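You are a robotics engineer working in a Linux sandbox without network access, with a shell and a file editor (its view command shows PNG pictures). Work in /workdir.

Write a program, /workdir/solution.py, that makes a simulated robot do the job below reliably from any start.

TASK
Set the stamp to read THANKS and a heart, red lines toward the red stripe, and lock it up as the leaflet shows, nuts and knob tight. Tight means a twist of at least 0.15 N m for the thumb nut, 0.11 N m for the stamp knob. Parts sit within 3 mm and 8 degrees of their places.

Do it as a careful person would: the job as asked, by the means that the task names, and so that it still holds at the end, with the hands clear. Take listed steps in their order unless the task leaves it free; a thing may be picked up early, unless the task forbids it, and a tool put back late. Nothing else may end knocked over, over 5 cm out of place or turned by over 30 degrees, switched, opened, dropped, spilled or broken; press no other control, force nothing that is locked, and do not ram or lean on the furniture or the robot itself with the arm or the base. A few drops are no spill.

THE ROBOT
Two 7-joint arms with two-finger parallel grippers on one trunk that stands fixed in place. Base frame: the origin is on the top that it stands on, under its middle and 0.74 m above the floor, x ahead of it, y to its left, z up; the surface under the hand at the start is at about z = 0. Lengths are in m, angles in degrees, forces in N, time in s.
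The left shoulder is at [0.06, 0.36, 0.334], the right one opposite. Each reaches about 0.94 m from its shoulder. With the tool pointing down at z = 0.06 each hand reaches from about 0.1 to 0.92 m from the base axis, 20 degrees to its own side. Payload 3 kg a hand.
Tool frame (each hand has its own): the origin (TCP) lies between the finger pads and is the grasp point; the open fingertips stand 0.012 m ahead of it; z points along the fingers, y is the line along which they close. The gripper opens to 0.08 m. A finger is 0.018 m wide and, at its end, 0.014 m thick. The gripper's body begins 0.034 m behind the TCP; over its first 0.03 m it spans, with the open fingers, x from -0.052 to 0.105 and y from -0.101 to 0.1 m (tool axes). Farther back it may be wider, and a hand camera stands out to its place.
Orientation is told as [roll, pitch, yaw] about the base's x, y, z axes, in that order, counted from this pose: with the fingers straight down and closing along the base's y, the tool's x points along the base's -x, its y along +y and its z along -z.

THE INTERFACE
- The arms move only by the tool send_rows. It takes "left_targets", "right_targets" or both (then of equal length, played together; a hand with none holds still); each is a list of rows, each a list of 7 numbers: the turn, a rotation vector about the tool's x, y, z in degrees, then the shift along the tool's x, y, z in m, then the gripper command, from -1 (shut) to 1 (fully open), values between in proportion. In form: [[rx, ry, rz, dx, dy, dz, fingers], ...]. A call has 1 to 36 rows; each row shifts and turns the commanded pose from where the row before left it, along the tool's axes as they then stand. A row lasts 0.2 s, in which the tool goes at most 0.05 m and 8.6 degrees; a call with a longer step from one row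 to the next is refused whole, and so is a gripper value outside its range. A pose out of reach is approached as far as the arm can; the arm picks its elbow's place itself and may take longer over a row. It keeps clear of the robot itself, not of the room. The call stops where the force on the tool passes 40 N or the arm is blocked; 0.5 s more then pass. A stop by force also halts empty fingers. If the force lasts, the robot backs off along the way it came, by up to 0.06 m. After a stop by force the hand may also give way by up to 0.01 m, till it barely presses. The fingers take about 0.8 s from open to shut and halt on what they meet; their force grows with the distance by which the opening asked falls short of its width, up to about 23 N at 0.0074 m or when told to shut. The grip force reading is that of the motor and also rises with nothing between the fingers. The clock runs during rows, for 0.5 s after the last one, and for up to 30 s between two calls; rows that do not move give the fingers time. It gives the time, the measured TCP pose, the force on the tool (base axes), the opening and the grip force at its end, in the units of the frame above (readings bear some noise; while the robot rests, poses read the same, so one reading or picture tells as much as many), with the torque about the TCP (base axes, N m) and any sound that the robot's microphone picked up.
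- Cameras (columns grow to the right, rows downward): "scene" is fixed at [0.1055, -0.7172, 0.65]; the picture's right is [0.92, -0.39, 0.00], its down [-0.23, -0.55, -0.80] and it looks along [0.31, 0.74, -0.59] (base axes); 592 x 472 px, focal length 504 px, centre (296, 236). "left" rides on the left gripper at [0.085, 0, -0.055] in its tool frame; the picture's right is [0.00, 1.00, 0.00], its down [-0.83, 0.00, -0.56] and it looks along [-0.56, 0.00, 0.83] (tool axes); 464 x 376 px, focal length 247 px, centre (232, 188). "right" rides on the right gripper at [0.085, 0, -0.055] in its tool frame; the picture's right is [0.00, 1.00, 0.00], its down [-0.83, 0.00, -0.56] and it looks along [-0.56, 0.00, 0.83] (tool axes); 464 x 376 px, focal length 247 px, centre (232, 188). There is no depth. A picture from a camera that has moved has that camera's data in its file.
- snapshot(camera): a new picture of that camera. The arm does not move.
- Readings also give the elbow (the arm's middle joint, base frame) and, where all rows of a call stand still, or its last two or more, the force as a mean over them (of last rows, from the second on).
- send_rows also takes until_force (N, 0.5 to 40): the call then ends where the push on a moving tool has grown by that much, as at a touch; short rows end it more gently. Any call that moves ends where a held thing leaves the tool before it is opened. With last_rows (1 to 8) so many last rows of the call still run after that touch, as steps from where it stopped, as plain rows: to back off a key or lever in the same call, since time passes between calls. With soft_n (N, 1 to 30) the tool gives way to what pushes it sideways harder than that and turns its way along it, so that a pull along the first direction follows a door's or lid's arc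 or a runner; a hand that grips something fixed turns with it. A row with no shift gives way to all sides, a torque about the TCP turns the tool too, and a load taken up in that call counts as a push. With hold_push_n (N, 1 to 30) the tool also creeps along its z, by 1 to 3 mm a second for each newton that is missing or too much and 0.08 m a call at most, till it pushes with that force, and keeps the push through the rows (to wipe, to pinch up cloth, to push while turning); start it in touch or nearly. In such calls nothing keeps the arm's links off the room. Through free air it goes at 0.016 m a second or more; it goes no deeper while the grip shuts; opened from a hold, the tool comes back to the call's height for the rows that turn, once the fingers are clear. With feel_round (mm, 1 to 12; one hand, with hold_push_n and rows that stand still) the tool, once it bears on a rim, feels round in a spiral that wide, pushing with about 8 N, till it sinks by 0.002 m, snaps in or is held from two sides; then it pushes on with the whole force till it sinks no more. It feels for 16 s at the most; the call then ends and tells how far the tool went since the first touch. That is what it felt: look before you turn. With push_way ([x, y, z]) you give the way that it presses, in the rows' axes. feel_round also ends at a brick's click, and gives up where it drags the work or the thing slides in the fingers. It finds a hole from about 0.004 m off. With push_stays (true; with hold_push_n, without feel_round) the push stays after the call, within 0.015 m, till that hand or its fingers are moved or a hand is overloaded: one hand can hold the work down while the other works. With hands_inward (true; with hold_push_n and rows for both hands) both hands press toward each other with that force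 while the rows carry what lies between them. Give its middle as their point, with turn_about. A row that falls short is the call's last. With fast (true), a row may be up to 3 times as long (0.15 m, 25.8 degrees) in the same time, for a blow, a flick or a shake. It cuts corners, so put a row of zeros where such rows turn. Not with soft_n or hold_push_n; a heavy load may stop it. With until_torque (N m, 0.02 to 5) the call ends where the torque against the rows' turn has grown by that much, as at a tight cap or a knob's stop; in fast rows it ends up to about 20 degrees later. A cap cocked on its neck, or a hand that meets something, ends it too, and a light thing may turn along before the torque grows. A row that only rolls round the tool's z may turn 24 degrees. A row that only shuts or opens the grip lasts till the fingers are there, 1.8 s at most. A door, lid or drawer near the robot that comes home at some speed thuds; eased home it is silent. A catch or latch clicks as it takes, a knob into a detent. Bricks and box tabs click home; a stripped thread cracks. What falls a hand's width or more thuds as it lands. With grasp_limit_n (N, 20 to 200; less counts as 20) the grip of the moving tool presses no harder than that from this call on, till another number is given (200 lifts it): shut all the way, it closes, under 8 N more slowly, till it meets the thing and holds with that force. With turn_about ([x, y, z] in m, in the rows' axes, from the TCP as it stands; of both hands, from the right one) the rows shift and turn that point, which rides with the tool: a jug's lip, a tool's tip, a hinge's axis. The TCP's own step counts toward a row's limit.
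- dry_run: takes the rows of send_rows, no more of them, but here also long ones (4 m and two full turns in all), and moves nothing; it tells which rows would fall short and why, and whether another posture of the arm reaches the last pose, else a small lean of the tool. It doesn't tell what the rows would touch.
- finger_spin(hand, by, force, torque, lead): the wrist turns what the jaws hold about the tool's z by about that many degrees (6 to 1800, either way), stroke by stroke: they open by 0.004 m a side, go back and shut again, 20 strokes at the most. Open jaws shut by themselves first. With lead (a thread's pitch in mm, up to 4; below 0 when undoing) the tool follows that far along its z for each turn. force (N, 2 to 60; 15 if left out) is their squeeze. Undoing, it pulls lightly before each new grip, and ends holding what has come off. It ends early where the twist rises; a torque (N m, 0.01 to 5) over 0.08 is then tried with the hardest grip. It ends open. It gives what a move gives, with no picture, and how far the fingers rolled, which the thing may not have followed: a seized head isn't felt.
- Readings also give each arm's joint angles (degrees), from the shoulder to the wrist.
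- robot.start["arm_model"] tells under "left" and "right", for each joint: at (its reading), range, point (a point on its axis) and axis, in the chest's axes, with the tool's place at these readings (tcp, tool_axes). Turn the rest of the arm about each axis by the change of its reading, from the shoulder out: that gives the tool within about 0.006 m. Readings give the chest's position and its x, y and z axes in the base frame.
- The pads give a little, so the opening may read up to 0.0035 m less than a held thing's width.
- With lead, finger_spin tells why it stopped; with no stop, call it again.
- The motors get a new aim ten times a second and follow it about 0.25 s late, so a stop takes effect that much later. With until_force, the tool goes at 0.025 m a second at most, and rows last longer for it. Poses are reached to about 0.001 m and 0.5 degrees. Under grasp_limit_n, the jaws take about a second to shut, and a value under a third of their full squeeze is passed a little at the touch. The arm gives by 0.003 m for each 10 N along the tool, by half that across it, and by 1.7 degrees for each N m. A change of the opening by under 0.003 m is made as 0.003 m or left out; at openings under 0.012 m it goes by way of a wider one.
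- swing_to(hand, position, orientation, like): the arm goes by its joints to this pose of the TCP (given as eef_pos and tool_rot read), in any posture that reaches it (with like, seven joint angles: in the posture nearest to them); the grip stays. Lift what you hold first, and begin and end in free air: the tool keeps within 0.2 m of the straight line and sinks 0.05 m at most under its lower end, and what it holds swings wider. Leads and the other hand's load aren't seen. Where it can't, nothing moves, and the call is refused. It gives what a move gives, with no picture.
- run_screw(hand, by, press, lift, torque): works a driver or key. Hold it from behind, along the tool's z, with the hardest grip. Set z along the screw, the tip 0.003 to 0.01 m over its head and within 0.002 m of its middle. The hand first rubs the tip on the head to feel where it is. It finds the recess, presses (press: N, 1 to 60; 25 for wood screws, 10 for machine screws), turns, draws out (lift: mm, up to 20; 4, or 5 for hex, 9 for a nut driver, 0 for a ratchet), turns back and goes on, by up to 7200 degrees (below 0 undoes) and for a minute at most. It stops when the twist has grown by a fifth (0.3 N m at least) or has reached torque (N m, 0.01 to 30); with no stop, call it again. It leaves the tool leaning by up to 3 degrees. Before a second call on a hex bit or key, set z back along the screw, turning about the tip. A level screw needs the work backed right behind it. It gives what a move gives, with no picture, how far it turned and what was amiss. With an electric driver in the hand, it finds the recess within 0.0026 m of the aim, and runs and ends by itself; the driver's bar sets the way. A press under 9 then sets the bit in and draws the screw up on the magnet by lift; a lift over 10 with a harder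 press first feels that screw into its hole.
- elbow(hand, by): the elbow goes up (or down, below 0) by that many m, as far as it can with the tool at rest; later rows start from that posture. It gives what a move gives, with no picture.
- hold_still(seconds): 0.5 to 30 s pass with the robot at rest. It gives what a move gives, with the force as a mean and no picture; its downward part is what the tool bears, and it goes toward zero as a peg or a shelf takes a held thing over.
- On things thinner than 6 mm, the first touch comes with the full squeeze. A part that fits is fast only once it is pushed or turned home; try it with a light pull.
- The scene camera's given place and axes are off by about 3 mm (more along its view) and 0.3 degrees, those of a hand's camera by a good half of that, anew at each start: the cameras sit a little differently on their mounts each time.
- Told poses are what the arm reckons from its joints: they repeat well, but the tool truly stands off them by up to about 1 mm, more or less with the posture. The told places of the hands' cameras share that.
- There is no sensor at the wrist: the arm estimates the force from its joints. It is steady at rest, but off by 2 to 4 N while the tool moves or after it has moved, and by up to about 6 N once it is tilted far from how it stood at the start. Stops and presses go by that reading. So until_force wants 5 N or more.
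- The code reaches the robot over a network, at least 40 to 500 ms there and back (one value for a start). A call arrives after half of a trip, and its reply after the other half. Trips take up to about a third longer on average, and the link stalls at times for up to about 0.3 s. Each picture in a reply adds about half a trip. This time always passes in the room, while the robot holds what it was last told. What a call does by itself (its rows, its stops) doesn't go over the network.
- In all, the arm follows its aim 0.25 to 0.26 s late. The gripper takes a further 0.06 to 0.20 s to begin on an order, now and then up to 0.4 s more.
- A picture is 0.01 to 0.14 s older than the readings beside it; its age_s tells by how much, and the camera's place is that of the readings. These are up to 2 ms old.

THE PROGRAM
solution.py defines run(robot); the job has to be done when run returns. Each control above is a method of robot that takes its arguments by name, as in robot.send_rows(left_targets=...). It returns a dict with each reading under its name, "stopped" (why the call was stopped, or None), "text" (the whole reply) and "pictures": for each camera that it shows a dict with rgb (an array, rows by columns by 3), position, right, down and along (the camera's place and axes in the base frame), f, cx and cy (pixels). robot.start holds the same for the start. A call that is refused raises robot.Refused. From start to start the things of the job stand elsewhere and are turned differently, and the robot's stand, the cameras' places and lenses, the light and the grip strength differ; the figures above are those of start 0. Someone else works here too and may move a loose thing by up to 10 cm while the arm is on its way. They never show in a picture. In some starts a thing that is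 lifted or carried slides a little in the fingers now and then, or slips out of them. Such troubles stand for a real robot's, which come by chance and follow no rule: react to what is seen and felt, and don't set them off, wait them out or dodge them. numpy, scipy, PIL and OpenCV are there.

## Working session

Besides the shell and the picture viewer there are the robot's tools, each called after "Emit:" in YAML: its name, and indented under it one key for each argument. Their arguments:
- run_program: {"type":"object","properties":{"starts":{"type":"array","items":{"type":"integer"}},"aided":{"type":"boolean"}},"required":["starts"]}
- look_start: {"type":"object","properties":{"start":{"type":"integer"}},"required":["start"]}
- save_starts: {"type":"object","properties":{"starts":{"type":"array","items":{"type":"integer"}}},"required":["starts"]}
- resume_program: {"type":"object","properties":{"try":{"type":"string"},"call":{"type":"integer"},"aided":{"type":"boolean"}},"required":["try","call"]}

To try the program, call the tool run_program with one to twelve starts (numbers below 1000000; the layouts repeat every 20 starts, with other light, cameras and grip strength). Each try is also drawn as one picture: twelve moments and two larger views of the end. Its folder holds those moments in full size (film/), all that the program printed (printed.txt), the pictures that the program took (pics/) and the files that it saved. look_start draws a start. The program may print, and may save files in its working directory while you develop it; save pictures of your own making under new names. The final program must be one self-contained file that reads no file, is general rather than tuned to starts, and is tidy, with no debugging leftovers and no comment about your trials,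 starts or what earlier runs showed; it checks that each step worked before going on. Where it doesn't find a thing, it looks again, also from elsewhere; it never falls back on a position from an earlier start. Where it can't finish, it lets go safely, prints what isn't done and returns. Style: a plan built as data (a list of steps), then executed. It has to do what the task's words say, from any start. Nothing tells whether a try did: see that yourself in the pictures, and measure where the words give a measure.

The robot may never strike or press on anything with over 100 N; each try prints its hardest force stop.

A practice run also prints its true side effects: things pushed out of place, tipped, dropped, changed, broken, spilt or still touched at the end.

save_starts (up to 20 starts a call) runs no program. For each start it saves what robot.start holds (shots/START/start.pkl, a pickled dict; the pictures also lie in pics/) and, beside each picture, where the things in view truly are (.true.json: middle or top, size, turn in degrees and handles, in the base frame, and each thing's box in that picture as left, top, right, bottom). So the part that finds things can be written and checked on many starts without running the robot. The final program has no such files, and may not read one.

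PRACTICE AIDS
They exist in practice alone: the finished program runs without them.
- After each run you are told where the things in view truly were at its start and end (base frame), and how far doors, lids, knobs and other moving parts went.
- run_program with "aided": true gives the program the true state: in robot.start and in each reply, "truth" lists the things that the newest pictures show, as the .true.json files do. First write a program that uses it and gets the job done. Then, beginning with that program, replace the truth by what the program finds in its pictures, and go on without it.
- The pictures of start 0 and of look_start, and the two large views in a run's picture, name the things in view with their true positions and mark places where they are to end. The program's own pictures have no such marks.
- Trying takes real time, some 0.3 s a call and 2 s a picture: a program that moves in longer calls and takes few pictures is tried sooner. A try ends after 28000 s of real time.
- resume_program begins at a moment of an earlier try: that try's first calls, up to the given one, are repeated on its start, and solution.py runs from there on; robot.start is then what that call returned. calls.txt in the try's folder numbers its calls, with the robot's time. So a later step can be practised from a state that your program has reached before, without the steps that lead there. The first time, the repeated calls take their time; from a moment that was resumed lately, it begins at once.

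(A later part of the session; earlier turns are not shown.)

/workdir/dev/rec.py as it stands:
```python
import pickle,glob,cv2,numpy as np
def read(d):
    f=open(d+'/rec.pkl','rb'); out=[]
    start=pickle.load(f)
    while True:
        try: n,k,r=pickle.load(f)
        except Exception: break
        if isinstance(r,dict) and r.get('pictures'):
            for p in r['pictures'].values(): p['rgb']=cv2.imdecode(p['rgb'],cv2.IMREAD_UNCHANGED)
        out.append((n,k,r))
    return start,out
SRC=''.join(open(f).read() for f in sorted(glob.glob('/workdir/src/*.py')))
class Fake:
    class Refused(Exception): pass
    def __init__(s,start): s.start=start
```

```bash
cd /workdir && cat src/h_bench.py src/i_plan.py src/j_grips.py
```

```text
# ---------------------------------------------------------------- what lies where

BOARD_TOP = 0.006
# The fixtures in the frame's axes: x runs the way the stamp reads, y away from the stripe.
BOARD = box((-380, -190, -6), (380, 130, 0))
RESTS = [box((x - 4, 31, 0), (x + 4, 60, 10)) for x in (185, 305)]
BRACKETS = [box((x - 10, -27, 0), (x + 10, 27, 12)) for x in (-99, 99)]
LEAFLET = box((-220, -4, 0), (220, 30, 300)).moved(pose((0, 0.143, -0.006), rot(0, -27)))
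WALL = box((-900, 340, -6), (900, 400, 900))
UNSEEN_ROOM = [MAST, box((120, -900, 0), (900, 900, 90)), box((480, -900, 0), (900, 900, 290)),
               box((680, -900, 0), (900, 900, 900))]


@dataclass(eq=False)
class Thing:
    shape: Shape
    at: np.ndarray
    doubt: float = 1.0
    glyph: str = None
    sharpness: float = 0.0
    is_loose: bool = True
    last_view: View = None

    @property
    def middle(self):
        return apply(self.at, self.shape.middle)

    @property
    def solids(self):
        return self.shape.placed(self.at)


class Plan:
    """A view redrawn as a plan of the surface under the camera."""

    def __init__(self, view, level, step):
        reach = 1.35 * (view.eye[2] - level)
        steps = np.arange(-reach, reach, step)
        offsets = np.dstack([*np.meshgrid(steps, steps), np.zeros((len(steps),) * 2)])
        self.view, self.level, self.step = view, level, step
        self.points = offsets + (*view.eye[:2], level)
        self.pixels = view.project(self.points)
        self.shown = (self.of(view.free) > 3) & (np.linalg.norm(offsets, axis=2) < reach)

    def of(self, image):
        return sample(image, self.pixels)

    def covered(self, solids):
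        """The cells that some solids hide, with a rim of 3 mm."""
        mask, eye = np.zeros(self.shown.shape, np.uint8), self.view.eye
        for solid in solids:
            rays = solid.corners - eye
            cells = (eye + rays * (self.level - eye[2]) / np.minimum(rays[:, 2:], -0.02) - self.points[0, 0]) / self.step
            cv2.fillConvexPoly(mask, cv2.convexHull(np.int32(cells[:, :2].round())), 1)
        return ndimage.binary_dilation(mask, iterations=round(0.003 / self.step))


def towards(eye, point, height):
    """The point at some height on the line from an eye through a point."""
    return eye + (point - eye) * (height - eye[2]) / (point[2] - eye[2])


def apart(shape, a, b):
    """The mean distance between a part's points in two poses."""
    return np.linalg.norm(apply(a, shape.skin) - apply(b, shape.skin), axis=1).mean()


def coloured(shape, view, points):
    """Which points have the part's colour."""
    pixels = view.project(points)
    red, blue, light = (sample(image, pixels) for image in (view.redness, view.blueness, view.lightness))
    if shape is KNOB:
        return (red > 0.24) & (blue > -0.52) & (light < -0.6)
    if shape is BLOCK:
        return (red > -0.03) & ((blue > -0.58) | (light < -1.1))
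    return (red > -0.05) & (blue < -0.48)


def looks_like(shape, at, view):
    """Whether the part's colour fills a fitted outline; of the clear plate, the stud's."""
    body = PLATE.solids[1] if shape is PLATE else max(shape.solids, key=lambda solid: solid.half.prod())
    points = apply(at @ body.at, lattice(-0.5 * body.half, 0.5 * body.half, 0.003))
    points = points[view.shows(points)]
    return len(points) > 0 and coloured(shape, view, points).mean() > 0.45


class Bench:
    """The frame, the fixtures round it and the loose things, as last seen."""

    def __init__(self):
        self.frame = None
        self.things = []

    def fixed(self, solids):
        return [solid.moved(self.frame) for solid in solids]

    def low_solids(self, things):
        return self.fixed([BOARD, *RESTS, *BRACKETS, *FRAME.solids]) + [s for thing in things for s in thing.solids]

    def solids(self, without=None):
        if self.frame is None:
            return UNSEEN_ROOM
        others = [thing for thing in self.things if thing is not without]
        return [MAST] + self.fixed([LEAFLET, WALL]) + self.low_solids(others)

    def bearers(self, shape, without=None):
        """The solids on which a part may come to lie."""
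        return self.low_solids(thing for thing in self.things if thing is not without
                               and (PLATE in (shape, thing.shape) or not thing.is_loose))

    def screens(self, without=None):
        """The solids that can hide something."""
        return self.low_solids([]) + self.opaque(without)

    def opaque(self, without=None):
        return [solid for thing in self.things if thing is not without for solid in thing.solids[thing.shape.is_clear:]]

    # -- the frame

    def find_frame(self, view):
        """Looks for the red stripe, and for the frame along it."""
        plan = Plan(view, BOARD_TOP + 0.014, 0.001)
        patches, count = ndimage.label((plan.of(view.redness) > 0.55) & plan.shown)
        for index in range(1, count + 1):
            points = plan.points[patches == index]
            middle = points.mean(0)
            along = np.linalg.svd(points - middle, full_matrices=False)[2][0]
            if not 0.11 < np.ptp(points @ along) < 0.13:
                continue
            guesses = [pose(middle, rot(2, heading(along) + turn)) @ pose((0, 0.0165, -0.014)) for turn in (0, 180)]
            at, support = search(FRAME, guesses, view, 0.003, leeway((3, 3, 0.1), (0.01, 0.01, 2)))
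            if support > 0.6:
                self.frame = at
                return

    def refit_frame(self, view, place):
        """Measures the frame anew, so that it is right at the given place in its own axes."""
        at, support = search(FRAME, [self.frame], view, 0.003, leeway((3, 3, 0.7), (0.3, 0.3, 0.7)), self.opaque())
        if support < 0.5:
            raise Setback("the frame is not to be seen in its place")
        level = pose(self.frame[:3, 3], rot(2, heading(at[:3, 0])))
        self.frame = shifted(level, (apply(at, place) - apply(level, place)) * (1, 1, 0))

    # -- resting poses

    def settled(self, shape, at, eye, without=None):
        """A pose eased into a natural rest, and along the line of sight to a likely height."""
        up = at[2, :3]
        lean = min(shape.tilts, key=lambda degrees: abs(degrees - tilt(at)))
        bearing = 90 * round(heading(up) / 90) if shape is BLOCK else heading(up)
        ease = pose(shape.middle, turn_onto(rot(2, bearing) @ rot(1, lean) @ UP, up)) @ pose(-shape.middle)
        if apart(shape, at @ ease, at) < 0.0014:
            at = at @ ease
        skin = apply(at, shape.skin)
        least = (floor(self.fixed([BOARD]), skin, -0.0025) - skin[:, 2]).max()
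        most = (floor(self.bearers(shape, without), skin, 0.0025) - skin[:, 2]).max()
        sight = eye - apply(at, shape.middle)
        return shifted(at, sight * np.clip(0, least, most) / max(sight[2], 0.5 * np.linalg.norm(sight)))

    def rests_of_plate(self, stud, eye, yaws, without):
        """Poses of the plate with its stud seen at a place, borne by whatever is under it."""
        underside, solids = PLATE.skin[PLATE.skin[:, 2] < 0.001], self.bearers(PLATE, without)
        poses = []
        for yaw, grow in itertools.product(yaws, (-0.002, 0.002)):
            flat = pose(stud * (1, 1, 0), rot(2, yaw))
            heights = floor(solids, apply(flat, underside), grow)
            faces = ConvexHull(np.vstack([underside + heights[:, None] * UP, -UP])).equations
            face = min(faces[faces[:, 2] > 0.1], key=lambda face: -face[3] / face[2])
            at = flat @ pose(-face[3] / face[2] * UP, turn_onto(UP, face[:3]))
            middle = apply(at, PLATE.middle)
            at = shifted(at, towards(eye, stud, middle[2]) - middle)
            if not poses or apart(PLATE, at, poses[-1]) > 0.001:
                poses.append(at)
        return poses

    def rests(self, shape, spot, eye, without):
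        """Poses in which a part may rest, seen at a spot."""
        if shape is PLATE:
            return self.rests_of_plate(spot, eye, range(0, 180, 3), without)
        poses, under = [], spot + lattice((-0.01, -0.01, 0), (0.01, 0.01, 0), 0.02)
        for level, lean in itertools.product({*floor(self.bearers(shape, without), under).round(3)}, shape.tilts):
            yaws = range(0, 360, 15) if lean % 180 else range(0, 90, 15) if shape is BLOCK else [0]
            middle = towards(eye, spot, level - ((shape.skin - shape.middle) @ rot(1, lean)[2]).min())
            poses += [pose(middle, rot(2, yaw) @ rot(1, lean)) @ pose(-shape.middle) for yaw in yaws]
        return poses

    # -- finding and following things

    def spots(self, view):
        """Places that stand out from their surroundings and that nothing known explains."""
        plan = Plan(view, 0.015, 0.0015)
        nearest = ndimage.distance_transform_edt(~plan.shown, return_distances=False, return_indices=True)
        colours = plan.of(np.dstack([view.lightness, 2 * view.redness, 2 * view.blueness]))[tuple(nearest)]
        usual = (cv2.medianBlur(np.uint8(np.clip(50 * colours + 150, 0, 255)), 45) - 150.0) / 50
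        known = self.fixed([LEAFLET, *RESTS, *BRACKETS]) + self.opaque()
        bare_frame = plan.covered(self.fixed(FRAME.solids)) & (colours[..., 2] > -0.36)
        unknown = plan.shown & ~plan.covered(known) & ~bare_frame
        oddness = blurred(np.minimum(np.linalg.norm(colours - usual, axis=2), 1) * unknown, 3.5)
        peaks = (oddness == ndimage.maximum_filter(oddness, 13)) & (oddness > 0.15)
        return plan.points[peaks][np.argsort(-oddness[peaks])]

    def fitted(self, shape, guesses, view, reach, without):
        """The best resting pose near some guesses, and its support: 0 if it can't be the part."""
        screens, tipping = self.screens(without), 0.3 if shape is PLATE else 3
        at, _ = search(shape, guesses, view, reach, leeway((5, 5, 0.5), (tipping, tipping, 8)), screens)
        at = self.settled(shape, at, view.eye, without)
        at, support = fit(shape, at, view, leeway((3, 3, 0.1), (0.1, 0.1, 5)), screens, (2, 1.2))
        core = apply(at, (shape.middle + shape.skin) / 2)
        is_real = (Trace(view, shape, at, screens).share > 0.4 and looks_like(shape, at, view)
                   and clearance(screens, core).min() > -0.001)
        return at, support if is_real else 0.0

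    def identified(self, spot, view, without=None):
        """The part that best explains a spot, with its pose and support."""
        around = spot + np.array(list(itertools.product(range(-14, 15, 2), range(-14, 15, 2), [0]))) / 1000
        best = None, None, 0.0
        for shape, cells, reach in ((BLOCK, 20, 0.016), (NUT, 30, 0.012), (KNOB, 40, 0.02), (PLATE, 6, 0.005)):
            if coloured(shape, view, around).sum() >= cells:
                at, support = self.fitted(shape, self.rests(shape, spot, view.eye, without), view, reach, without)
                if support > max(shape.enough, best[2]):
                    best = shape, at, support
        return best

    def record(self, thing, at, view):
        """Takes a sighting, unless a better one of the thing in the same place is known."""
        thing.last_view, doubt = view, view.doubt(apply(at, thing.shape.middle))
        if apart(thing.shape, at, thing.at) > 1.5 * max(doubt, thing.doubt):
            thing.doubt, thing.sharpness = 1.0, 0.0
        reading = read_label(view, at, self.screens(thing)) if thing.shape is BLOCK else None
        if reading and reading[2] > 0.7 * thing.sharpness:
            thing.glyph, quarters, thing.sharpness = reading
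            at, thing.at = at @ quarters, thing.at @ quarters
        if doubt < 1.2 * thing.doubt:
            thing.at, thing.doubt = at, doubt

    def follow(self, thing, view):
        """Fits a known thing anew where a view shows its place, and forgets it if it is gone."""
        shape, guesses = thing.shape, [thing.at]
        share, doubt = Trace(view, shape, thing.at, self.screens(thing)).share, view.doubt(thing.middle)
        if share < 0.45 or doubt > 0.0045:
            return
        if shape is PLATE:
            guesses = self.rests_of_plate(thing.middle, view.eye, [heading(thing.at[:3, 0])], thing)
        at, support = self.fitted(shape, guesses, view, 0.004, thing)
        if support < 0.75:
            other, other_at, other_support = self.identified(thing.middle, view, thing)
            if other_support > support + 0.06:
                at, support = other_at, other_support
                thing.shape, thing.at, thing.doubt, thing.sharpness = other, at, 1.0, 0.0
        if support > thing.shape.enough - 0.1:
            self.record(thing, at, view)
        elif share > 0.75:
            self.things.remove(thing)

    def notice(self, view):
        """Brings what is known up to date with a view."""
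        if self.frame is None:
            self.find_frame(view)
        if self.frame is None:
            return
        for thing in [thing for thing in self.things if thing.is_loose]:
            self.follow(thing, view)
        for spot in self.spots(view):
            if view.shows(spot[None], self.opaque())[0]:
                shape, at, _ = self.identified(spot, view)
                if shape:
                    self.things.append(Thing(shape, at))
                    self.record(self.things[-1], at, view)


# ---------------------------------------------------------------- the plan

@dataclass
class Step:
    """A part and its place in the frame's axes."""
    title: str
    shape: Shape
    place: tuple
    entry: float
    glyph: str = None
    thread: float = 0.0
    torque: float = 0.0

    def suits(self, thing):
        return thing.shape is self.shape and (self.glyph is None or thing.glyph == self.glyph)


# entry: how far above its place the part first meets the stamp; thread: how far it then screws down.
PLAN = [
    *(Step(f"set the {glyph} block", BLOCK, (x / 1000, 0, 0), entry=0.014, glyph=glyph)
      for glyph, x in zip([*"THANKS", HEART], WINDOWS)),
    Step("lay the plate over the studs", PLATE, (0, 0, 0.03), entry=0.015),
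    *(Step(f"tighten the {side} thumb nut", NUT, (x / 1000, 0, 0.042), entry=0.003, thread=0.006, torque=0.24)
      for side, x in zip(("left", "right"), STUDS)),
    Step("tighten the knob", KNOB, (0, 0, 0.044), entry=0.003, thread=0.006, torque=0.2)]


# ---------------------------------------------------------------- choosing grips and places

# For each part: the height on its axis where the TCP goes, its width there, and how much higher will do.
GRIPS = {BLOCK: (0.029, 0.018, 0.008), NUT: (0.011, 0.0236, 0.007),
         KNOB: (0.034, 0.034, 0.004), PLATE: (0.008, 0.036, 0.007)}
OPEN = 0.08
HOVER = 0.05
LEAST_ROOM = 0.001
PITCHES = (-46, 58)
SEATING_LEAN = 16


@dataclass
class Reach:
    """A pose of the tool, with the posture in which an arm comes to it."""
    cost: float
    tool: np.ndarray
    opening: float = OPEN
    arm: Arm = None
    posture: np.ndarray = None
    width: float = 0.0
    is_seat: bool = False


def hand_room(tool, opening, solids):
    return clearance(solids, apply(tool, hand_points(opening)), 0.02).min()


def reached(arm, options, solids, rise, near=None, enough=4):
    """The best of some tool poses that an arm can come down to from above, or None."""
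    found = []
    for option in sorted(options, key=lambda option: option.cost):
        if hand_room(option.tool, option.opening, solids) < LEAST_ROOM:
            continue
        tools = [shifted(option.tool, rise * UP), option.tool] if rise else [option.tool]
        posture, strain = arm.posture(tools, solids, near)
        if posture is not None:
            found.append(replace(option, cost=option.cost + strain, arm=arm, posture=posture))
        if len(found) == enough:
            break
    return min(found, key=lambda reach: reach.cost, default=None)


def viewpoints(mount, point, distance, side, solids):
    """Tool poses whose camera sees a point from about the given side."""
    options = []
    for yaw, pitch in itertools.product(range(-180, 180, 30), range(-16, 65, 10)):
        tool = tool_pose((0, 0, 0), yaw, pitch)
        camera = tool @ mount
        sight = unit(camera[:3, 2] - 0.12 * camera[:3, 1])
        tool, off = shifted(tool, point - camera[:3, 3] - distance * sight), angle(-sight, side)
        if off < 28 and hand_room(tool, OPEN, solids) > 0.012:
            options.append(Reach(off / 25 + abs(pitch) / 60 + abs(yaw) / 360, tool))
    return options


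def closing_lines(thing):
    """Level lines along which the fingers can close on a thing: (direction, grip point, width, pitches)."""
    height, width, _ = GRIPS[thing.shape]
    axes, point, lean = thing.at[:3, :3].T, apply(thing.at, height * UP), tilt(thing.at)
    pitches = range(-45, 56, 5) if lean > 20 else range(-20, 31, 10)
    if thing.shape is PLATE:
        lines = [axes[1]]
    elif thing.shape is BLOCK:
        lines = [axis for axis in axes[:2] if abs(axis[2]) < 0.5]
    elif 6 < lean < 174:
        lines = [np.cross(axes[2], UP)]
    else:
        lines = rot(2, np.arange(0, 180, 22.5))[:, 0]
    ways = [(line, point, width, pitches) for line in lines]
    if thing.shape is BLOCK and abs(lean - 90) < 20:
        ways.append((axes[2], thing.middle + 0.003 * UP, 0.03, [0]))
    return ways


def grips(thing, solids):
    """The grips on a thing that leave the hand clear, the most natural first."""
    found = []
    for (line, point, width, pitches), side in itertools.product(closing_lines(thing), (-90, 90)):
        yaw, lifts = wrap(heading(line) + side), np.arange(0, GRIPS[thing.shape][2] + 0.0005, 0.001)
        for pitch, spare in itertools.product(pitches, (0.014, 0.006)):
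            tool = tool_pose(point, yaw, pitch)
            hand = apply(tool, hand_points(width + spare))
            clear = lifts[clearance(solids, hand + lifts[:, None, None] * UP, 0.01).min(1) > LEAST_ROOM + 0.0003]
            if len(clear) and not (found and np.allclose(found[-1].tool, shifted(tool, clear[0] * UP))):
                cost = abs(pitch) / 12 + abs(yaw) / 360 + 150 * clear[0] + 60 * (0.014 - spare)
                found.append(Reach(cost, shifted(tool, clear[0] * UP), width + spare, width=width))
    return sorted(found, key=lambda grip: grip.cost)


def pinched(thing, tool):
    """A thing's pose in the tool's axes once the fingers have squared and centred it."""
    hold = inverse(tool) @ thing.at
    axes = hold[:3, :3].T
    if thing.shape is BLOCK:
        line = axes[np.abs(axes[:, 1]).argmax()]
        hold = pose(turn=turn_onto(line, line * (0, 1, 0))) @ hold
    else:
        line = axes[0 if thing.shape is PLATE else 2]
        hold = pose(turn=turn_onto(line, line * (1, 0, 1))) @ hold
    return shifted(hold, -apply(hold, thing.shape.middle) * (0, 1, 0))


def measured_hold(shape, hold, view, screens):
    """A held part's pose in the tool's axes as a view shows it, slid or not, and its support."""
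    sideways, rolling = (1.0, 5.0) if shape is PLATE else (0.4, 1.0)
    prior = leeway((2, sideways, 0.7), (rolling, 3, 0.7), view.tool[:3, :3])
    ranked = []
    for x, z, pitch in itertools.product((0, -0.004, 0.004), (0, 0.004), (0, -12, 12)):
        guess = view.tool @ pose((x, 0, z), rot(1, pitch)) @ hold
        at, support = fit(shape, guess, view, prior, screens, (6, 4, 2, 1.2))
        ranked.append((support - 0.02 * np.count_nonzero((x, z, pitch)), inverse(view.tool) @ at))
    support, hold = max(ranked, key=lambda pair: pair[0])
    return hold, support


def seats(step, frame, hold):
    """Tool poses that put a held part in its place."""
    turns = {BLOCK: [0], PLATE: [0, 180]}.get(step.shape, range(0, 360, 30))
    tools = [frame @ pose(step.place, rot(2, turn)) @ inverse(hold) for turn in turns]
    lean = angle(tools[0][:3, 2], -UP)
    return [Reach(lean / 8, tool, GRIPS[step.shape][1] + 0.007, is_seat=True) for tool in tools if lean < SEATING_LEAN]


def free_spots(bench, thing):
    """Some open places on the board near a thing, with their costs."""
    grid = np.array(list(itertools.product(range(-330, 331, 20), range(-150, 91, 20), [0]))) / 1000
    spots = apply(bench.frame, grid)
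    room = np.min([solid.distance(spots + 0.008 * UP) for solid in bench.solids(thing)
                   if solid.at[2, 3] > BOARD_TOP], axis=0)
    far = np.linalg.norm((spots - thing.middle)[:, :2], axis=1)
    costs = 3 * far + 40 * np.maximum(0, 0.08 - room) + 10 * np.maximum(0, np.abs(spots[:, 1]) - 0.28)
    chosen = []
    for index in np.argsort(costs):
        if all(np.linalg.norm(spots[index] - other) > 0.07 for other, _ in chosen) and len(chosen) < 8:
            chosen.append((spots[index], costs[index]))
    return chosen


def set_downs(shape, hold, lean, spots, solids, opening):
    """Tool poses that set a held part down on one of the spots with the given tilt."""
    axis = DOWNWARD @ hold[:3, 2]
    if abs(axis[1]) > 0.7:
        pitches = [0] if lean == 90 else []
    else:
        pitches = {wrap(side * lean - np.degrees(np.arctan2(axis[0], axis[2]))) for side in (-1, 1)}
    options, others = [], [solid for solid in solids if solid.at[2, 3] > BOARD_TOP]
    for pitch, yaw in itertools.product([p for p in pitches if PITCHES[0] < p < PITCHES[1]], range(-180, 180, 30)):
        tool = tool_pose((0, 0, 0), yaw, pitch)
        skin, middle = apply(tool @ hold, shape.skin), apply(tool @ hold, shape.middle)
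        shift = -np.array([middle[0], middle[1], skin[:, 2].min()])
        if (apply(tool, hand_points(opening)) + shift)[:, 2].min() < 0:
            break
        for spot, cost in spots:
            outline = (skin + shift + spot)[::3]
            if min(solid.distance(outline).min() for solid in others) > 0.02 and floor(solids, outline).min() > 0:
                facing = abs((tool @ hold)[0, 2])
                options.append(Reach(cost + abs(pitch) / 12 + 2 * facing, shifted(tool, shift + spot + 0.001 * UP), opening))
    return options
```

```bash
cd /workdir && cat src/k_job.py dev/shim.py dev/x_log.py dev/build.py dev/data.py
```

```text
# ---------------------------------------------------------------- doing the job

FAR, CLOSE = 0.26, 0.16
FIRST_LOOKS = [(0.33, 0.0), (0.3, 0.15), (0.3, -0.15), (0.3, 0.3), (0.3, -0.3), (0.38, 0.07), (0.38, -0.07)]
# Where the camera is aimed, in the frame's axes: over the board, and then all round it.
SURVEY = [(0, -0.13), (-0.19, -0.13), (-0.38, -0.13), (-0.38, 0.05), (-0.19, 0.05),
          (0, 0.05), (0.19, 0.05), (0.38, 0.05), (0.38, -0.13), (0.19, -0.13)]
WIDER_SURVEY = list(itertools.product((-0.57, -0.45, -0.28, -0.1, 0.1, 0.28, 0.45, 0.57), (-0.22, -0.04, 0.13)))
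ATTEMPTS = 12


class Job:
    """Carries out the plan with one arm at a time, while the other is parked."""

    def __init__(self, robot):
        readings = dict(robot.start)
        self.arms = [Arm(robot, name, readings) for name in ("left", "right")]
        self.arms[0].other, self.arms[1].other = self.arms[::-1]
        self.bench = Bench()
        self.arm = self.held = self.hold = self.grip = self.last_place = None

    # -- moving and looking

    def park(self):
        if self.arm:
            self.arm.travel(PARKED, self.bench.solids())
            self.arm = None

    def go(self, reach, rise=0.0):
        if self.arm is not reach.arm:
            self.park()
            self.arm = reach.arm
        self.arm.travel(reach.posture, self.bench.solids(self.held), shifted(reach.tool, rise * UP))

    def best_reach(self, options_of, rise=0.0):
        """The best of the poses open to either arm; the one at work is preferred."""
        found = [reached(arm, options_of(arm), self.bench.solids(), rise, arm.joints) for arm in self.arms]
        return min(filter(None, found), key=lambda reach: reach.cost + 1.5 * (reach.arm is not self.arm), default=None)

    def look(self):
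        view = self.arm.look()
        if self.held:
            self.check_width()
            hold, support = measured_hold(self.held.shape, self.hold, view, self.bench.screens(self.held))
            if support < 0.45:
                raise Setback(f"the {self.held.shape.name} is not to be made out in the fingers")
            self.carry(hold)
        self.bench.notice(view)
        return view

    def look_at(self, point, distance, side=UP):
        """Takes a view of a point, or gives None if neither camera gets there."""
        reach = self.best_reach(lambda arm: viewpoints(arm.mount, point, distance, side, self.bench.solids()))
        if reach:
            self.go(reach)
            return self.look()

    def survey(self):
        for self.arm in self.arms:
            self.arm.grip(OPEN)
            self.arm.rise(max(0.0, 0.33 - self.arm.tool[2, 3]))
            self.park()
        for x, y in FIRST_LOOKS:
            if self.bench.frame is None:
                self.look_at(np.array([x, y, 0.0]), 0.3)
        if self.bench.frame is None:
            raise Setback("the frame is not to be found")
        for x, y in SURVEY:
            self.look_at(apply(self.bench.frame, (x, y, 0)), FAR)

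    # -- finding parts

    def unread_blocks(self):
        return [thing for thing in self.bench.things if thing.shape is BLOCK and thing.is_loose and not thing.sharpness]

    def searches(self, step):
        """Ever wider ways to look for a step's part: (point, distance, side)."""
        places = [apply(self.bench.frame, (x, y, 0)) for x, y in SURVEY]
        if self.last_place is not None:
            places = [self.last_place] + sorted(places, key=lambda place: np.linalg.norm(place - self.last_place))
        places += [apply(self.bench.frame, (x, y, 0)) for x, y in WIDER_SURVEY]
        tried = []
        for place in places:
            while step.glyph and (blocks := [block for block in self.unread_blocks() if block not in tried]):
                tried.append(blocks[0])
                yield blocks[0].middle, CLOSE, unit(blocks[0].at[:3, 2] + 1.05 * UP)
            if step.glyph and len(self.unread_blocks()) + len(self.read_glyphs()) >= len(LABELS):
                return
            yield place, FAR, UP

    def read_glyphs(self):
        return {thing.glyph for thing in self.bench.things if thing.shape is BLOCK and thing.sharpness}

    def seen_closely(self, thing):
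        """Looks at a thing from close by; it is forgotten if it doesn't show."""
        self.last_place = thing.middle
        view = self.look_at(thing.middle, CLOSE) or self.look_at(thing.middle, FAR)
        if thing in self.bench.things and thing.last_view is not view:
            self.bench.things.remove(thing)
        return thing in self.bench.things

    def find(self, step):
        """The thing that a step calls for; failing that, a block whose label can't be seen."""
        home = apply(self.bench.frame, step.place)
        for way in itertools.chain(self.searches(step), [None]):
            for _ in range(4):
                things = [thing for thing in self.bench.things if thing.is_loose and step.suits(thing)]
                thing = min(things, key=lambda thing: np.linalg.norm(thing.middle - home), default=None)
                if thing and self.seen_closely(thing) and step.suits(thing):
                    return thing
            if way:
                self.look_at(*way)
        for thing in self.unread_blocks() if step.glyph else []:
            if self.seen_closely(thing) and thing in self.unread_blocks():
                return thing
        raise NotFound(f"no {step.shape.name} for it is to be found")

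    # -- taking

    def destinations(self, thing, step, may_seat):
        """Where a thing can go, the best first: functions from its pose in the hand to tool poses."""
        if may_seat and step.suits(thing) and (thing.sharpness or not step.glyph):
            yield lambda hold, opening: seats(step, self.bench.frame, hold)
        spots, solids = free_spots(self.bench, thing), self.bench.solids(thing)
        for lean in thing.shape.tilts:
            yield lambda hold, opening: set_downs(thing.shape, hold, lean, spots, solids, opening)

    def choose_grip(self, thing, step):
        """The arm and grip with which a thing gets nearest to its place."""
        solids, others = self.bench.solids(), self.bench.solids(thing)
        options = grips(thing, solids)
        for destination in self.destinations(thing, step, True):
            plans = []
            for grip in options:
                targets = destination(pinched(thing, grip.tool), grip.opening)
                for arm in self.arms if targets else []:
                    take = reached(arm, [grip], solids, HOVER, arm.joints)
                    give = take and reached(arm, targets, others, HOVER, take.posture, enough=3)
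                    if give:
                        plans.append((take.cost + give.cost + 0.5 * (arm is not self.arm) + arm.random.uniform(0, 0.3), take))
                if len(plans) >= 10:
                    break
            if plans:
                return min(plans, key=lambda plan: plan[0])[1]
        raise Setback(f"no hand gets at the {thing.shape.name}")

    def take(self, thing, step):
        planned, expected = self.choose_grip(thing, step), thing.at
        self.go(planned, HOVER)
        self.look()
        if thing not in self.bench.things or apart(thing.shape, thing.at, expected) > 0.006:
            raise Setback(f"the {thing.shape.name} is no longer where it was")
        options = [grip for grip in grips(thing, self.bench.solids()) if gap(grip.tool, planned.tool)[1] < 9]
        if not options:
            raise Setback(f"the chosen grip on the {thing.shape.name} is not clear")
        arm, self.grip = self.arm, min(options, key=lambda grip: gap(grip.tool, planned.tool)[1] + grip.cost / 10)
        arm.opening = self.grip.opening
        arm.move(shifted(self.grip.tool, HOVER * UP), rests=3)
        arm.move(shifted(self.grip.tool, 0.035 * UP), step=0.008)
        if arm.line(self.grip.tool, step=0.003, rests=1, until_force=8):
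            if gap(arm.tool, self.grip.tool)[0] > 0.003:
                raise Setback(f"the fingers met something on their way to the {thing.shape.name}")
            arm.rise(0.001)
        arm.grip(0.0)
        if not self.grips_right():
            arm.grip(self.grip.opening)
            raise Setback(f"the fingers missed the {thing.shape.name}")
        self.held, thing.is_loose = thing, False
        self.carry(pinched(thing, arm.tool))
        arm.move(shifted(arm.aim, HOVER * UP), step=0.006)

    def grips_right(self):
        return -0.0045 < self.arm.width - self.grip.width < 0.0025

    def check_width(self):
        if not self.grips_right():
            raise Setback(f"the {self.held.shape.name} has slipped")

    def carry(self, hold):
        self.hold, self.held.at = hold, self.arm.tool @ hold
        self.arm.load = apply(hold, self.held.shape.skin)

    # -- putting

    def let_go(self, opening):
        thing = self.held
        thing.at, thing.doubt, thing.is_loose = self.arm.tool @ self.hold, 0.003, True
        self.held, self.arm.load, self.last_place = None, np.zeros((0, 3)), thing.middle
        self.arm.grip(opening)

    def withdraw(self):
        """Lifts the hand clear of everything and, if it is empty, opens it."""
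        lowest = apply(self.arm.tool, np.vstack([hand_points(self.arm.width), self.arm.load]))[:, 2].min()
        tops = floor(self.bench.low_solids(t for t in self.bench.things if t is not self.held),
                     self.arm.tool[None, :3, 3], 0.01)
        self.arm.move(shifted(self.arm.aim, max(0.0, max(0.07, tops[0] + 0.025) - lowest) * UP), step=0.008)
        if not self.held:
            self.arm.grip(OPEN)

    def deliver(self, step, may_seat):
        """Takes the held thing to its place or, failing that, to an open spot; tells if it is home."""
        self.look()
        solids = self.bench.solids(self.held)
        for destination in self.destinations(self.held, step, may_seat):
            reach = reached(self.arm, destination(self.hold, self.grip.opening), solids, HOVER, self.arm.joints)
            if reach and reach.is_seat:
                return self.seat(step, reach)
            if reach:
                return self.set_down(reach)
        self.put_back()

    def set_down(self, reach):
        arm = self.arm
        target = reach.tool @ self.hold
        self.go(reach, HOVER)
        self.look()
        tool = target @ inverse(self.hold)
        others = [solid for thing in self.bench.things if thing is not self.held for solid in thing.solids]
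        if (hand_room(tool, reach.opening, self.bench.solids(self.held)) < 0
                or min(solid.distance(apply(target, self.held.shape.skin)).min() for solid in others) < 0.005):
            raise Setback("the open spot is no longer clear")
        arm.move(shifted(tool, HOVER * UP))
        arm.move(shifted(tool, 0.008 * UP), step=0.006, until_force=10)
        if arm.line(shifted(tool, -0.001 * UP), step=0.001, rests=1, until_force=5):
            arm.rise(0.0006)
        self.let_go(reach.opening)
        self.withdraw()

    def put_back(self):
        """Sets the held thing down where it was taken from."""
        arm = self.arm
        reach = reached(arm, [replace(self.grip, opening=arm.width)], self.bench.solids(self.held), HOVER, arm.joints)
        if reach:
            self.go(reach, HOVER)
        arm.line(shifted(arm.aim, (self.grip.tool[2, 3] - arm.aim[2, 3]) * UP), step=0.002, until_force=6)
        self.let_go(self.grip.opening)
        self.withdraw()

    def seat(self, step, reach):
        arm, bench, tool = self.arm, self.bench, reach.tool
        place = inverse(bench.frame) @ tool @ self.hold
        self.go(reach, HOVER)
        for height in (HOVER, step.entry + 0.012):
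            arm.move(shifted(tool, height * UP), step=0.008, rests=1)
            bench.refit_frame(self.look(), step.place)
            tool = bench.frame @ place @ inverse(self.hold)
            if (angle(tool[:3, 2], -UP) > SEATING_LEAN + 5
                    or hand_room(tool, reach.opening, bench.solids(self.held)) < 0):
                raise Setback(f"the {step.shape.name} has slid too far in the fingers")
            if height == HOVER:
                arm.move(shifted(tool, height * UP))
        arm.move(shifted(tool, (step.entry + 0.004) * UP), step=0.004, rests=1)
        arm.line(shifted(tool, -0.001 * UP), step=0.001, rests=1, until_force=6)
        if step.thread or arm.tool[2, 3] > tool[2, 3] + 0.003:
            arm.line(arm.aim, rests=2, hold_push_n=6, feel_round=4, push_way=(-arm.aim[2, :3]).tolist())
        self.check_width()
        if arm.tool[2, 3] > tool[2, 3] + 0.002:
            raise Setback(f"the {step.shape.name} does not go home")
        self.let_go(reach.opening)
        if step.thread:
            self.screw_down(step)
        self.withdraw()
        return self.confirm(step)

    def screw_down(self, step):
        """Turns a part that rests on its stud till it is tight."""
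        arm = self.arm
        centre = apply(self.bench.frame, step.place) + max(0.014, GRIPS[step.shape][0]) * UP
        arm.move(tool_pose(centre, heading(-arm.aim[:3, 0])), step=0.002, rests=1)
        for _ in range(8):
            stopped = arm.call("finger_spin", hand=arm.name, by=1800, lead=1.0, torque=step.torque)["stopped"]
            arm.aim, arm.opening = arm.tool, arm.width
            if stopped or arm.tool[2, 3] < centre[2] - step.thread - 0.0015:
                break
        if "torque" not in (stopped or ""):
            raise Setback(f"the {step.shape.name} does not tighten: {stopped}")

    def confirm(self, step):
        """Checks by eye that a part sits in its place, and counts it as fixed there."""
        bench, view = self.bench, self.arm.look()
        home = bench.frame @ pose(np.array(step.place) - step.thread * UP)
        thing = min((thing for thing in bench.things if thing.is_loose and thing.shape is step.shape),
                    key=lambda thing: np.linalg.norm(thing.at[:3, 3] - home[:3, 3]))
        screens = bench.screens(thing)
        at, support = fit(step.shape, home, view, leeway(0.7, (1, 1, 2)), screens, (5, 3, 2, 1.2))
        reading = read_label(view, at, screens) if step.glyph else None
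        if support < 0.45 or apart(step.shape, at, home) > 0.0025:
            raise Setback(f"the {step.shape.name} does not sit in its place")
        if step.glyph and (not reading or reading[0] != step.glyph or reading[1][0, 0] < 0.5):
            raise Setback("the block does not read as it should")
        thing.at, thing.is_loose = home, False
        return True

    # -- whole steps

    def recover(self):
        """Gets the hand into free air after a setback, and notes a lost part."""
        if not self.arm:
            return
        if self.held and self.arm.width < self.grip.width / 2:
            self.last_place = self.arm.tool[:3, 3] * (1, 1, 0)
            self.bench.things.remove(self.held)
            self.held, self.arm.load = None, np.zeros((0, 3))
        self.withdraw()

    def do(self, step):
        self.last_place, failures = None, 0
        for _ in range(ATTEMPTS):
            try:
                if not self.held:
                    self.take(self.find(step), step)
                    failures = 0
                if failures > 2:
                    self.put_back()
                elif self.deliver(step, may_seat=failures < 2):
                    return
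            except Setback as setback:
                print(f"{step.title}: {setback}")
                failures += 1
                self.recover()
        raise Setback("it failed too often")

    def finish(self):
        if self.held:
            self.put_back()
        self.park()


def run(robot):
    job, undone = Job(robot), list(PLAN)
    try:
        job.survey()
        while undone:
            job.do(undone[0])
            print(f"done: {undone.pop(0).title}")
    except (Setback, NotFound) as reason:
        print(f"stopped: {reason}")
        print("not done: " + "; ".join(step.title for step in undone))
    job.finish()

# ======== development shim (not part of the final program)
import pickle as _pk, time as _tm, traceback as _tb
_LOG=open('log.txt','w'); _REC=open('rec.pkl','wb'); _print=print
np.set_printoptions(precision=4,suppress=True,linewidth=200)
def print(*a,**k): _print(*a,file=_LOG,flush=True)
class _Spy:
    def __init__(s,r):
        s.r=r; s.start=r.start; s.Refused=r.Refused; s.n=0; s.last=r.start
        if 'left' not in s.start['pictures'] or 'right' not in s.start['pictures']:
            s.start=dict(r.start); s.start.update(r.hold_still(seconds=0.5)); s.start['pictures']={c:r.snapshot(camera=c)['pictures'][c] for c in('left','right','scene')}
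        _pk.dump(s.start,_REC)
    def __getattr__(s,name):
        def f(**k):
            s.n+=1
            h=k.get('hand') or k.get('camera') or ('left' if 'left_targets' in k else 'right')
            o={a:b for a,b in k.items() if a not in('hand','left_targets','right_targets','position','orientation','like','camera')}
            try: r=getattr(s.r,name)(**k)
            except s.r.Refused as e:
                print(f'  #{s.n} {name} {h} REFUSED {e}',np.round(k.get('position',[]),3),np.round(k.get('like',[]))); _pk.dump((name,k,str(e)),_REC); _REC.flush(); raise
            s.last=r
            q=dict(r)
            if q.get('pictures'): q['pictures']={c:dict(p,rgb=cv2.imencode('.png',np.asarray(p['rgb']))[1]) for c,p in q['pictures'].items()}
            _pk.dump((name,k,q),_REC); _REC.flush()
            if h+'_eef_pos' in r:
                ex=[x[:150] for x in r['text'].split('\n') if not x.startswith(('left_','right_','chest','clock','right joints','left joints'))]
                J=np.round(r[h+'_joint angles']).astype(int).tolist()
                dj=f" dJ{np.abs(np.array(r[h+'_joint angles'])-k['like']).max():.0f}" if 'like' in k else ''
                print(f"  #{s.n} {name} {h[0]} t{r['clock']:.0f} {r[h+'_eef_pos']} {r[h+'_tool_rot']} F{r[h+'_contact_force']} w{r[h+'_width']} J{J}{dj}".replace(', ',','),o or '',ex or '')
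            else: print(f'  #{s.n} {name} {h}')
            return r
        return f
_run=run
def run(robot):
    t=_tm.time()
    try: _run(_Spy(robot))
    except Exception:
        print(_tb.format_exc()); _print('CRASH',_tb.format_exc()[-400:])
    print('real time',_tm.time()-t,'cpu',_tm.process_time())


# ======== development logging
import time as _t2
def _truth(job,thing):
    T=[t for t in job.arms[0].robot.last.get('truth',[]) if thing.shape.name in t['name'] and not 'frame' in t['name']]
    t=min(T,key=lambda t:np.linalg.norm(thing.middle-t['centre']),default=None)
    if t is None: return ''
    e=(thing.middle-t['centre'])*1000
    return f"| {t['name']} err(tool) {(e@job.arm.tool[:3,:3]).round(1)} tilt {tilt(thing.at):.1f}/{t['tilt']} yaw {heading(thing.at[:3,0]):.1f}/{t['yaw']}"
def _wrap(cls,name,after=None):
    f=getattr(cls,name)
    def g(self,*a,**k):
        t=_t2.process_time()
        if not after: print('>',name,*[getattr(x,'title',None) or getattr(getattr(x,'shape',None),'name','') for x in a])
        r=f(self,*a,**k)
        if after: print(f'< {name} cpu{_t2.process_time()-t:.1f}',after(self,r,*a))
        return r
    setattr(cls,name,g)
def _desc(t): return f"{t.glyph or t.shape.name}@{t.middle.round(3).tolist()}t{tilt(t.at):.0f}".replace(' ','')
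for _n in('take','seat','set_down','put_back','screw_down','confirm','recover','do'): _wrap(Job,_n)
_wrap(Job,'survey',lambda s,r:' '.join(map(_desc,s.bench.things))+f' frame {s.bench.frame[:3,3]}')
_wrap(Job,'find',lambda s,r,st:_desc(r)+_truth(s,r))
_wrap(Job,'choose_grip',lambda s,r,*a:f"{r.arm.name} cost{r.cost:.1f} open{r.opening:.3f} z{r.tool[2,3]:.4f} lean{angle(r.tool[:3,2],-UP):.0f}")
_wrap(Job,'look',lambda s,r:(f"n{len(s.bench.things)} "+(f"hold {(s.hold[:3,3]*1000).round(1)} ax{np.degrees(np.arcsin(s.hold[:2,2])).round(1)} {_truth(s,s.held)}" if s.held else '')))
_wrap(Bench,'refit_frame',lambda s,r,*a:f"{s.frame[:3,3]} {heading(s.frame[:3,0]):.2f}")
_mh=measured_hold
def measured_hold(*a):
    h,s=_mh(*a); print(f'  hold support {s:.2f} moved {((h-a[1])[:3,3]*1000).round(1)} {gap(h,a[1])[1]:.1f}deg'); return h,s
import sys,glob
a=sys.argv[1:]
src=''.join(open(f).read() for f in sorted(glob.glob('/workdir/src/*.py')))
if a and a[0]=='final': out=src.rstrip()+'\n'
else: out=src+''.join(open(f).read() for f in a)+open('/workdir/dev/shim.py').read()
compile(out,'solution.py','exec')
open('/workdir/solution.py','w').write(out)
import sys;sys.path.insert(0,'/workdir/dev')
from rec import *
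exec(SRC)
np.set_printoptions(precision=4,suppress=True,linewidth=200)
def pictures(d):
    """yields dict(pic, arm, tool, width, truth(all known so far), seen, n) for each snapshot"""
    st,calls=read(d); rd=dict(st); out=[]; known={}
    mounts={a:inverse(pose(st[a+'_eef_pos'],Rotation.from_euler('xyz',st[a+'_tool_rot'],degrees=True).as_matrix()@DOWNWARD))@told_pose(st['pictures'][a]) for a in('left','right')}
    for i,(n,k,r) in enumerate(calls):
        if not isinstance(r,dict): continue
        if n=='snapshot':
            a=k['camera']
            if a=='scene': continue
            p=r['pictures'][a]
            out.append(dict(pic=p,arm=a,tool=told_pose(p)@inverse(mounts[a]),mount=mounts[a],width=rd[a+'_width'],seen=r.get('truth',[]),n=i+1,dir=d))
        else: rd.update(r)
    return st,out
def overlay(view,items,centre=None,half=.03,sz=400,margin=2.5):
    uv=view.project(np.array(centre)); d=(np.array(centre)-view.eye)@view.camera[:3,2]; r=half*view.focal/max(d,.01); k=sz/2/r
    M=np.array([[k,0,sz/2-uv[0]*k+.5*k-.5],[0,k,sz/2-uv[1]*k+.5*k-.5]])
    im=cv2.warpAffine(view.rgb,M,(sz,sz),flags=cv2.INTER_CUBIC)
    im=np.clip(im*(225/max(np.percentile(im,99),.2)),0,255).astype(np.uint8)[:,:,::-1].copy()
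    col=[(0,255,255),(255,255,0),(255,0,255),(0,255,0),(255,0,0),(0,0,255)]
    for it in items:
        t=Trace(view,it[0],it[1],it[2] if len(it)>2 else (),margin)
        for p,c in zip((t.pixels-uv)*k+sz/2-.5,t.cues): cv2.circle(im,(int(p[0]*8),int(p[1]*8)),10,col[c],-1,cv2.LINE_AA,3)
    return im
def sheet(tiles,cols,name='v.png'):
    tiles=list(tiles)
    while len(tiles)%cols: tiles.append(np.zeros_like(tiles[0]))
    cv2.imwrite('/workdir/'+name,np.vstack([np.hstack(tiles[i:i+cols]) for i in range(0,len(tiles),cols)]))
def label(im,t): cv2.putText(im,t,(3,14),0,.45,(255,255,255),1,cv2.LINE_AA); return im
def calibrated(ps,verbose=False):
    mounts={}
    for a in('left','right'):
        Q=[P for P in ps if P['arm']==a and P['width']>.07][:3]
        if not Q: continue
        offs=[]
        for P in Q:
            v=View(P['pic'],P['tool'],P['mount'],P['width']); sh=pads_shape(P['width'])
            at,s=search(sh,[shifted(v.tool,d*v.camera[:3,2]) for d in np.arange(-.01,.0101,.0005)],v,.005,leeway(4,.001),level=False,margin=0)
            offs.append(np.r_[(inverse(v.tool)@at)[:3,3],s/1000])
        if verbose: print(Q[0]['dir'][-7:],a,(np.array(offs)*1000).round(2).tolist())
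        mounts[a]=shifted(Q[0]['mount'],-np.median(offs,0)[:3])
    for P in ps: P['view']=View(P['pic'],P['tool'],mounts.get(P['arm'],P['mount']),P['width'])
    return ps
def truth_of(st,ps):
    K={}
    for t in st.get('truth',[])+[t for P in ps for t in P['seen']]: K.setdefault(t['name']+(str(round(t['centre'][1],1)) if 'nut' in t['name'] else ''),t)
    return K
def true_pose(t):
    c=t['centre']; z=t['foot_top_z'][0]
    return pose((c[0],c[1],z),rot(2,t['yaw']))
def frame_pose(st,ps): return true_pose(truth_of(st,ps)['stamp frame'])
def inview(v,c,m=25):
    c=np.array(c); return (c-v.eye)@v.camera[:3,2]>0 and sample(v.free,v.project(c[None]))[0]>m
```

View /workdir/start0/pics/000_scene.png

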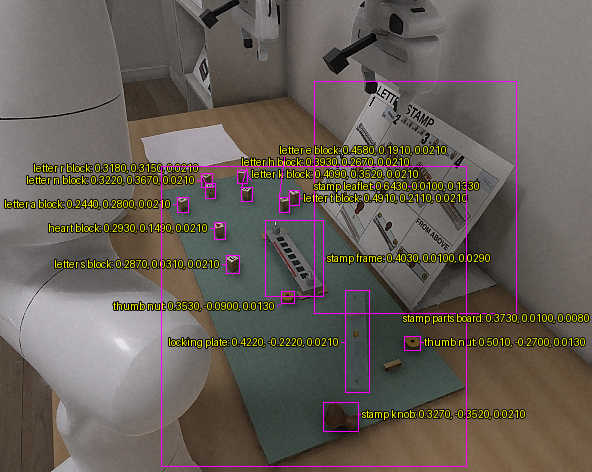

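```bash
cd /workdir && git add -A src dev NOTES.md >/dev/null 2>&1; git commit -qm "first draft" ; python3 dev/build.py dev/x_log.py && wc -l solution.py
```

```text
1790 solution.py
bash: git: command not found
```

Emit:
run_program:
  starts: [16,0]
  aided: true

```text
start 16: the program ran to its end; ended at 377 s after 276 calls; force stops 0; side effects: none; picture: runs/017_start16/film.png
truly, at the start (base frame, m): letter k block middle [0.227, 0.279, 0.021], turned -120.0 degrees; heart block middle [0.442, 0.404, 0.015], turned -107.0 degrees; letter a block middle [0.33, 0.118, 0.021], turned 111.0 degrees; letter s block middle [0.269, 0.329, 0.021], turned -84.0 degrees; letter t block middle [0.394, 0.17, 0.021], turned -9.0 degrees; letter n block middle [0.316, 0.176, 0.021], turned 147.0 degrees; letter h block middle [0.248, 0.222, 0.021], turned -45.0 degrees; locking plate middle [0.409, -0.29, 0.014], turned -70.0 degrees; thumb nut middle [0.514, -0.28, 0.013], turned 157.0 degrees; thumb nut middle [0.353, -0.079, 0.013], turned 168.0 degrees; stamp knob middle [0.328, -0.305, 0.028], turned -90.0 degrees; stamp leaflet middle [0.643, 0.01, 0.133], turned -90.0 degrees; letter e block middle [0.458, 0.191, 0.021], turned -90.0 degrees; letter r block middle [0.318, 0.315, 0.021], turned 0.0 degrees; stamp frame middle [0.403, 0.01, 0.029], turned -90.0 degrees; stamp parts board middle [0.373, 0.01, 0.008], turned -90.0 degrees
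truly, at the end (base frame, m): letter k block middle [0.227, 0.279, 0.021], turned -120.0 degrees; heart block middle [0.442, 0.404, 0.015], turned -107.0 degrees; letter a block middle [0.403, 0.031, 0.021], turned -90.0 degrees; letter s block middle [0.269, 0.329, 0.021], turned -84.0 degrees; letter t block middle [0.402, 0.072, 0.021], turned -90.0 degrees; letter n block middle [0.402, 0.009, 0.021], turned -90.0 degrees; letter h block middle [0.402, 0.052, 0.021], turned -90.0 degrees; locking plate middle [0.409, -0.29, 0.014], turned -70.0 degrees; thumb nut middle [0.514, -0.28, 0.013], turned 157.0 degrees; thumb nut middle [0.353, -0.079, 0.013], turned 168.0 degrees; stamp knob middle [0.328, -0.305, 0.028], turned -90.0 degrees; teal stitched napkin middle [0.336, 0.602, 0.001], its own corners [[0.468, 0.48, 0.001], [0.459, 0.724, 0.002], [0.213, 0.718, 0.001], [0.221, 0.474, 0.003]], 100% lying open; letter r block middle [0.318, 0.315, 0.021], turned 0.0 degrees

start 0: the program ran to its end; ended at 285 s after 224 calls; force stops 0; side effects: none; picture: runs/017_start0/film.png
truly, at the start (base frame, m): letter k block middle [0.409, 0.352, 0.021], turned -124.0 degrees; heart block middle [0.293, 0.149, 0.021], turned 91.0 degrees; letter a block middle [0.244, 0.28, 0.021], turned -72.0 degrees; letter s block middle [0.287, 0.031, 0.021], turned 21.0 degrees; letter t block middle [0.491, 0.211, 0.021], turned 7.0 degrees; letter n block middle [0.322, 0.367, 0.021], turned -148.0 degrees; letter h block middle [0.393, 0.267, 0.021], turned 133.0 degrees; locking plate middle [0.422, -0.222, 0.021], turned -117.0 degrees; thumb nut middle [0.353, -0.09, 0.013], turned 102.0 degrees; thumb nut middle [0.501, -0.27, 0.013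], turned 41.0 degrees; stamp knob middle [0.327, -0.352, 0.021], turned -38.0 degrees; stamp leaflet middle [0.643, 0.01, 0.133], turned -90.0 degrees; letter r block middle [0.318, 0.315, 0.021], turned 0.0 degrees; letter e block middle [0.458, 0.191, 0.021], turned -90.0 degrees; stamp frame middle [0.403, 0.01, 0.029], turned -90.0 degrees; stamp parts board middle [0.373, 0.01, 0.008], turned -90.0 degrees
truly, at the end (base frame, m): letter k block middle [0.409, 0.352, 0.021], turned -124.0 degrees; heart block middle [0.293, 0.149, 0.021], turned 91.0 degrees; letter a block middle [0.244, 0.28, 0.021], turned -72.0 degrees; letter s block middle [0.287, 0.031, 0.021], turned 21.0 degrees; letter t block middle [0.402, 0.072, 0.021], turned -90.0 degrees; letter n block middle [0.322, 0.367, 0.021], turned -148.0 degrees; letter h block middle [0.402, 0.051, 0.021], turned -90.0 degrees; locking plate middle [0.422, -0.222, 0.021], turned -117.0 degrees; thumb nut middle [0.353, -0.09, 0.013], turned 102.0 degrees; thumb nut middle [0.501, -0.27, 0.013], turned 41.0 degrees; stamp knob middle [0.327, -0.352, 0.021], turned -38.0 degrees; teal stitched napkin middle [0.336, 0.602, 0.001], its own corners [[0.468, 0.48, 0.001], [0.459, 0.724, 0.002], [0.213, 0.718, 0.001], [0.221, 0.474, 0.003]], 100% lying open; letter r block middle [0.318, 0.315, 0.021], turned 0.0 degrees
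```

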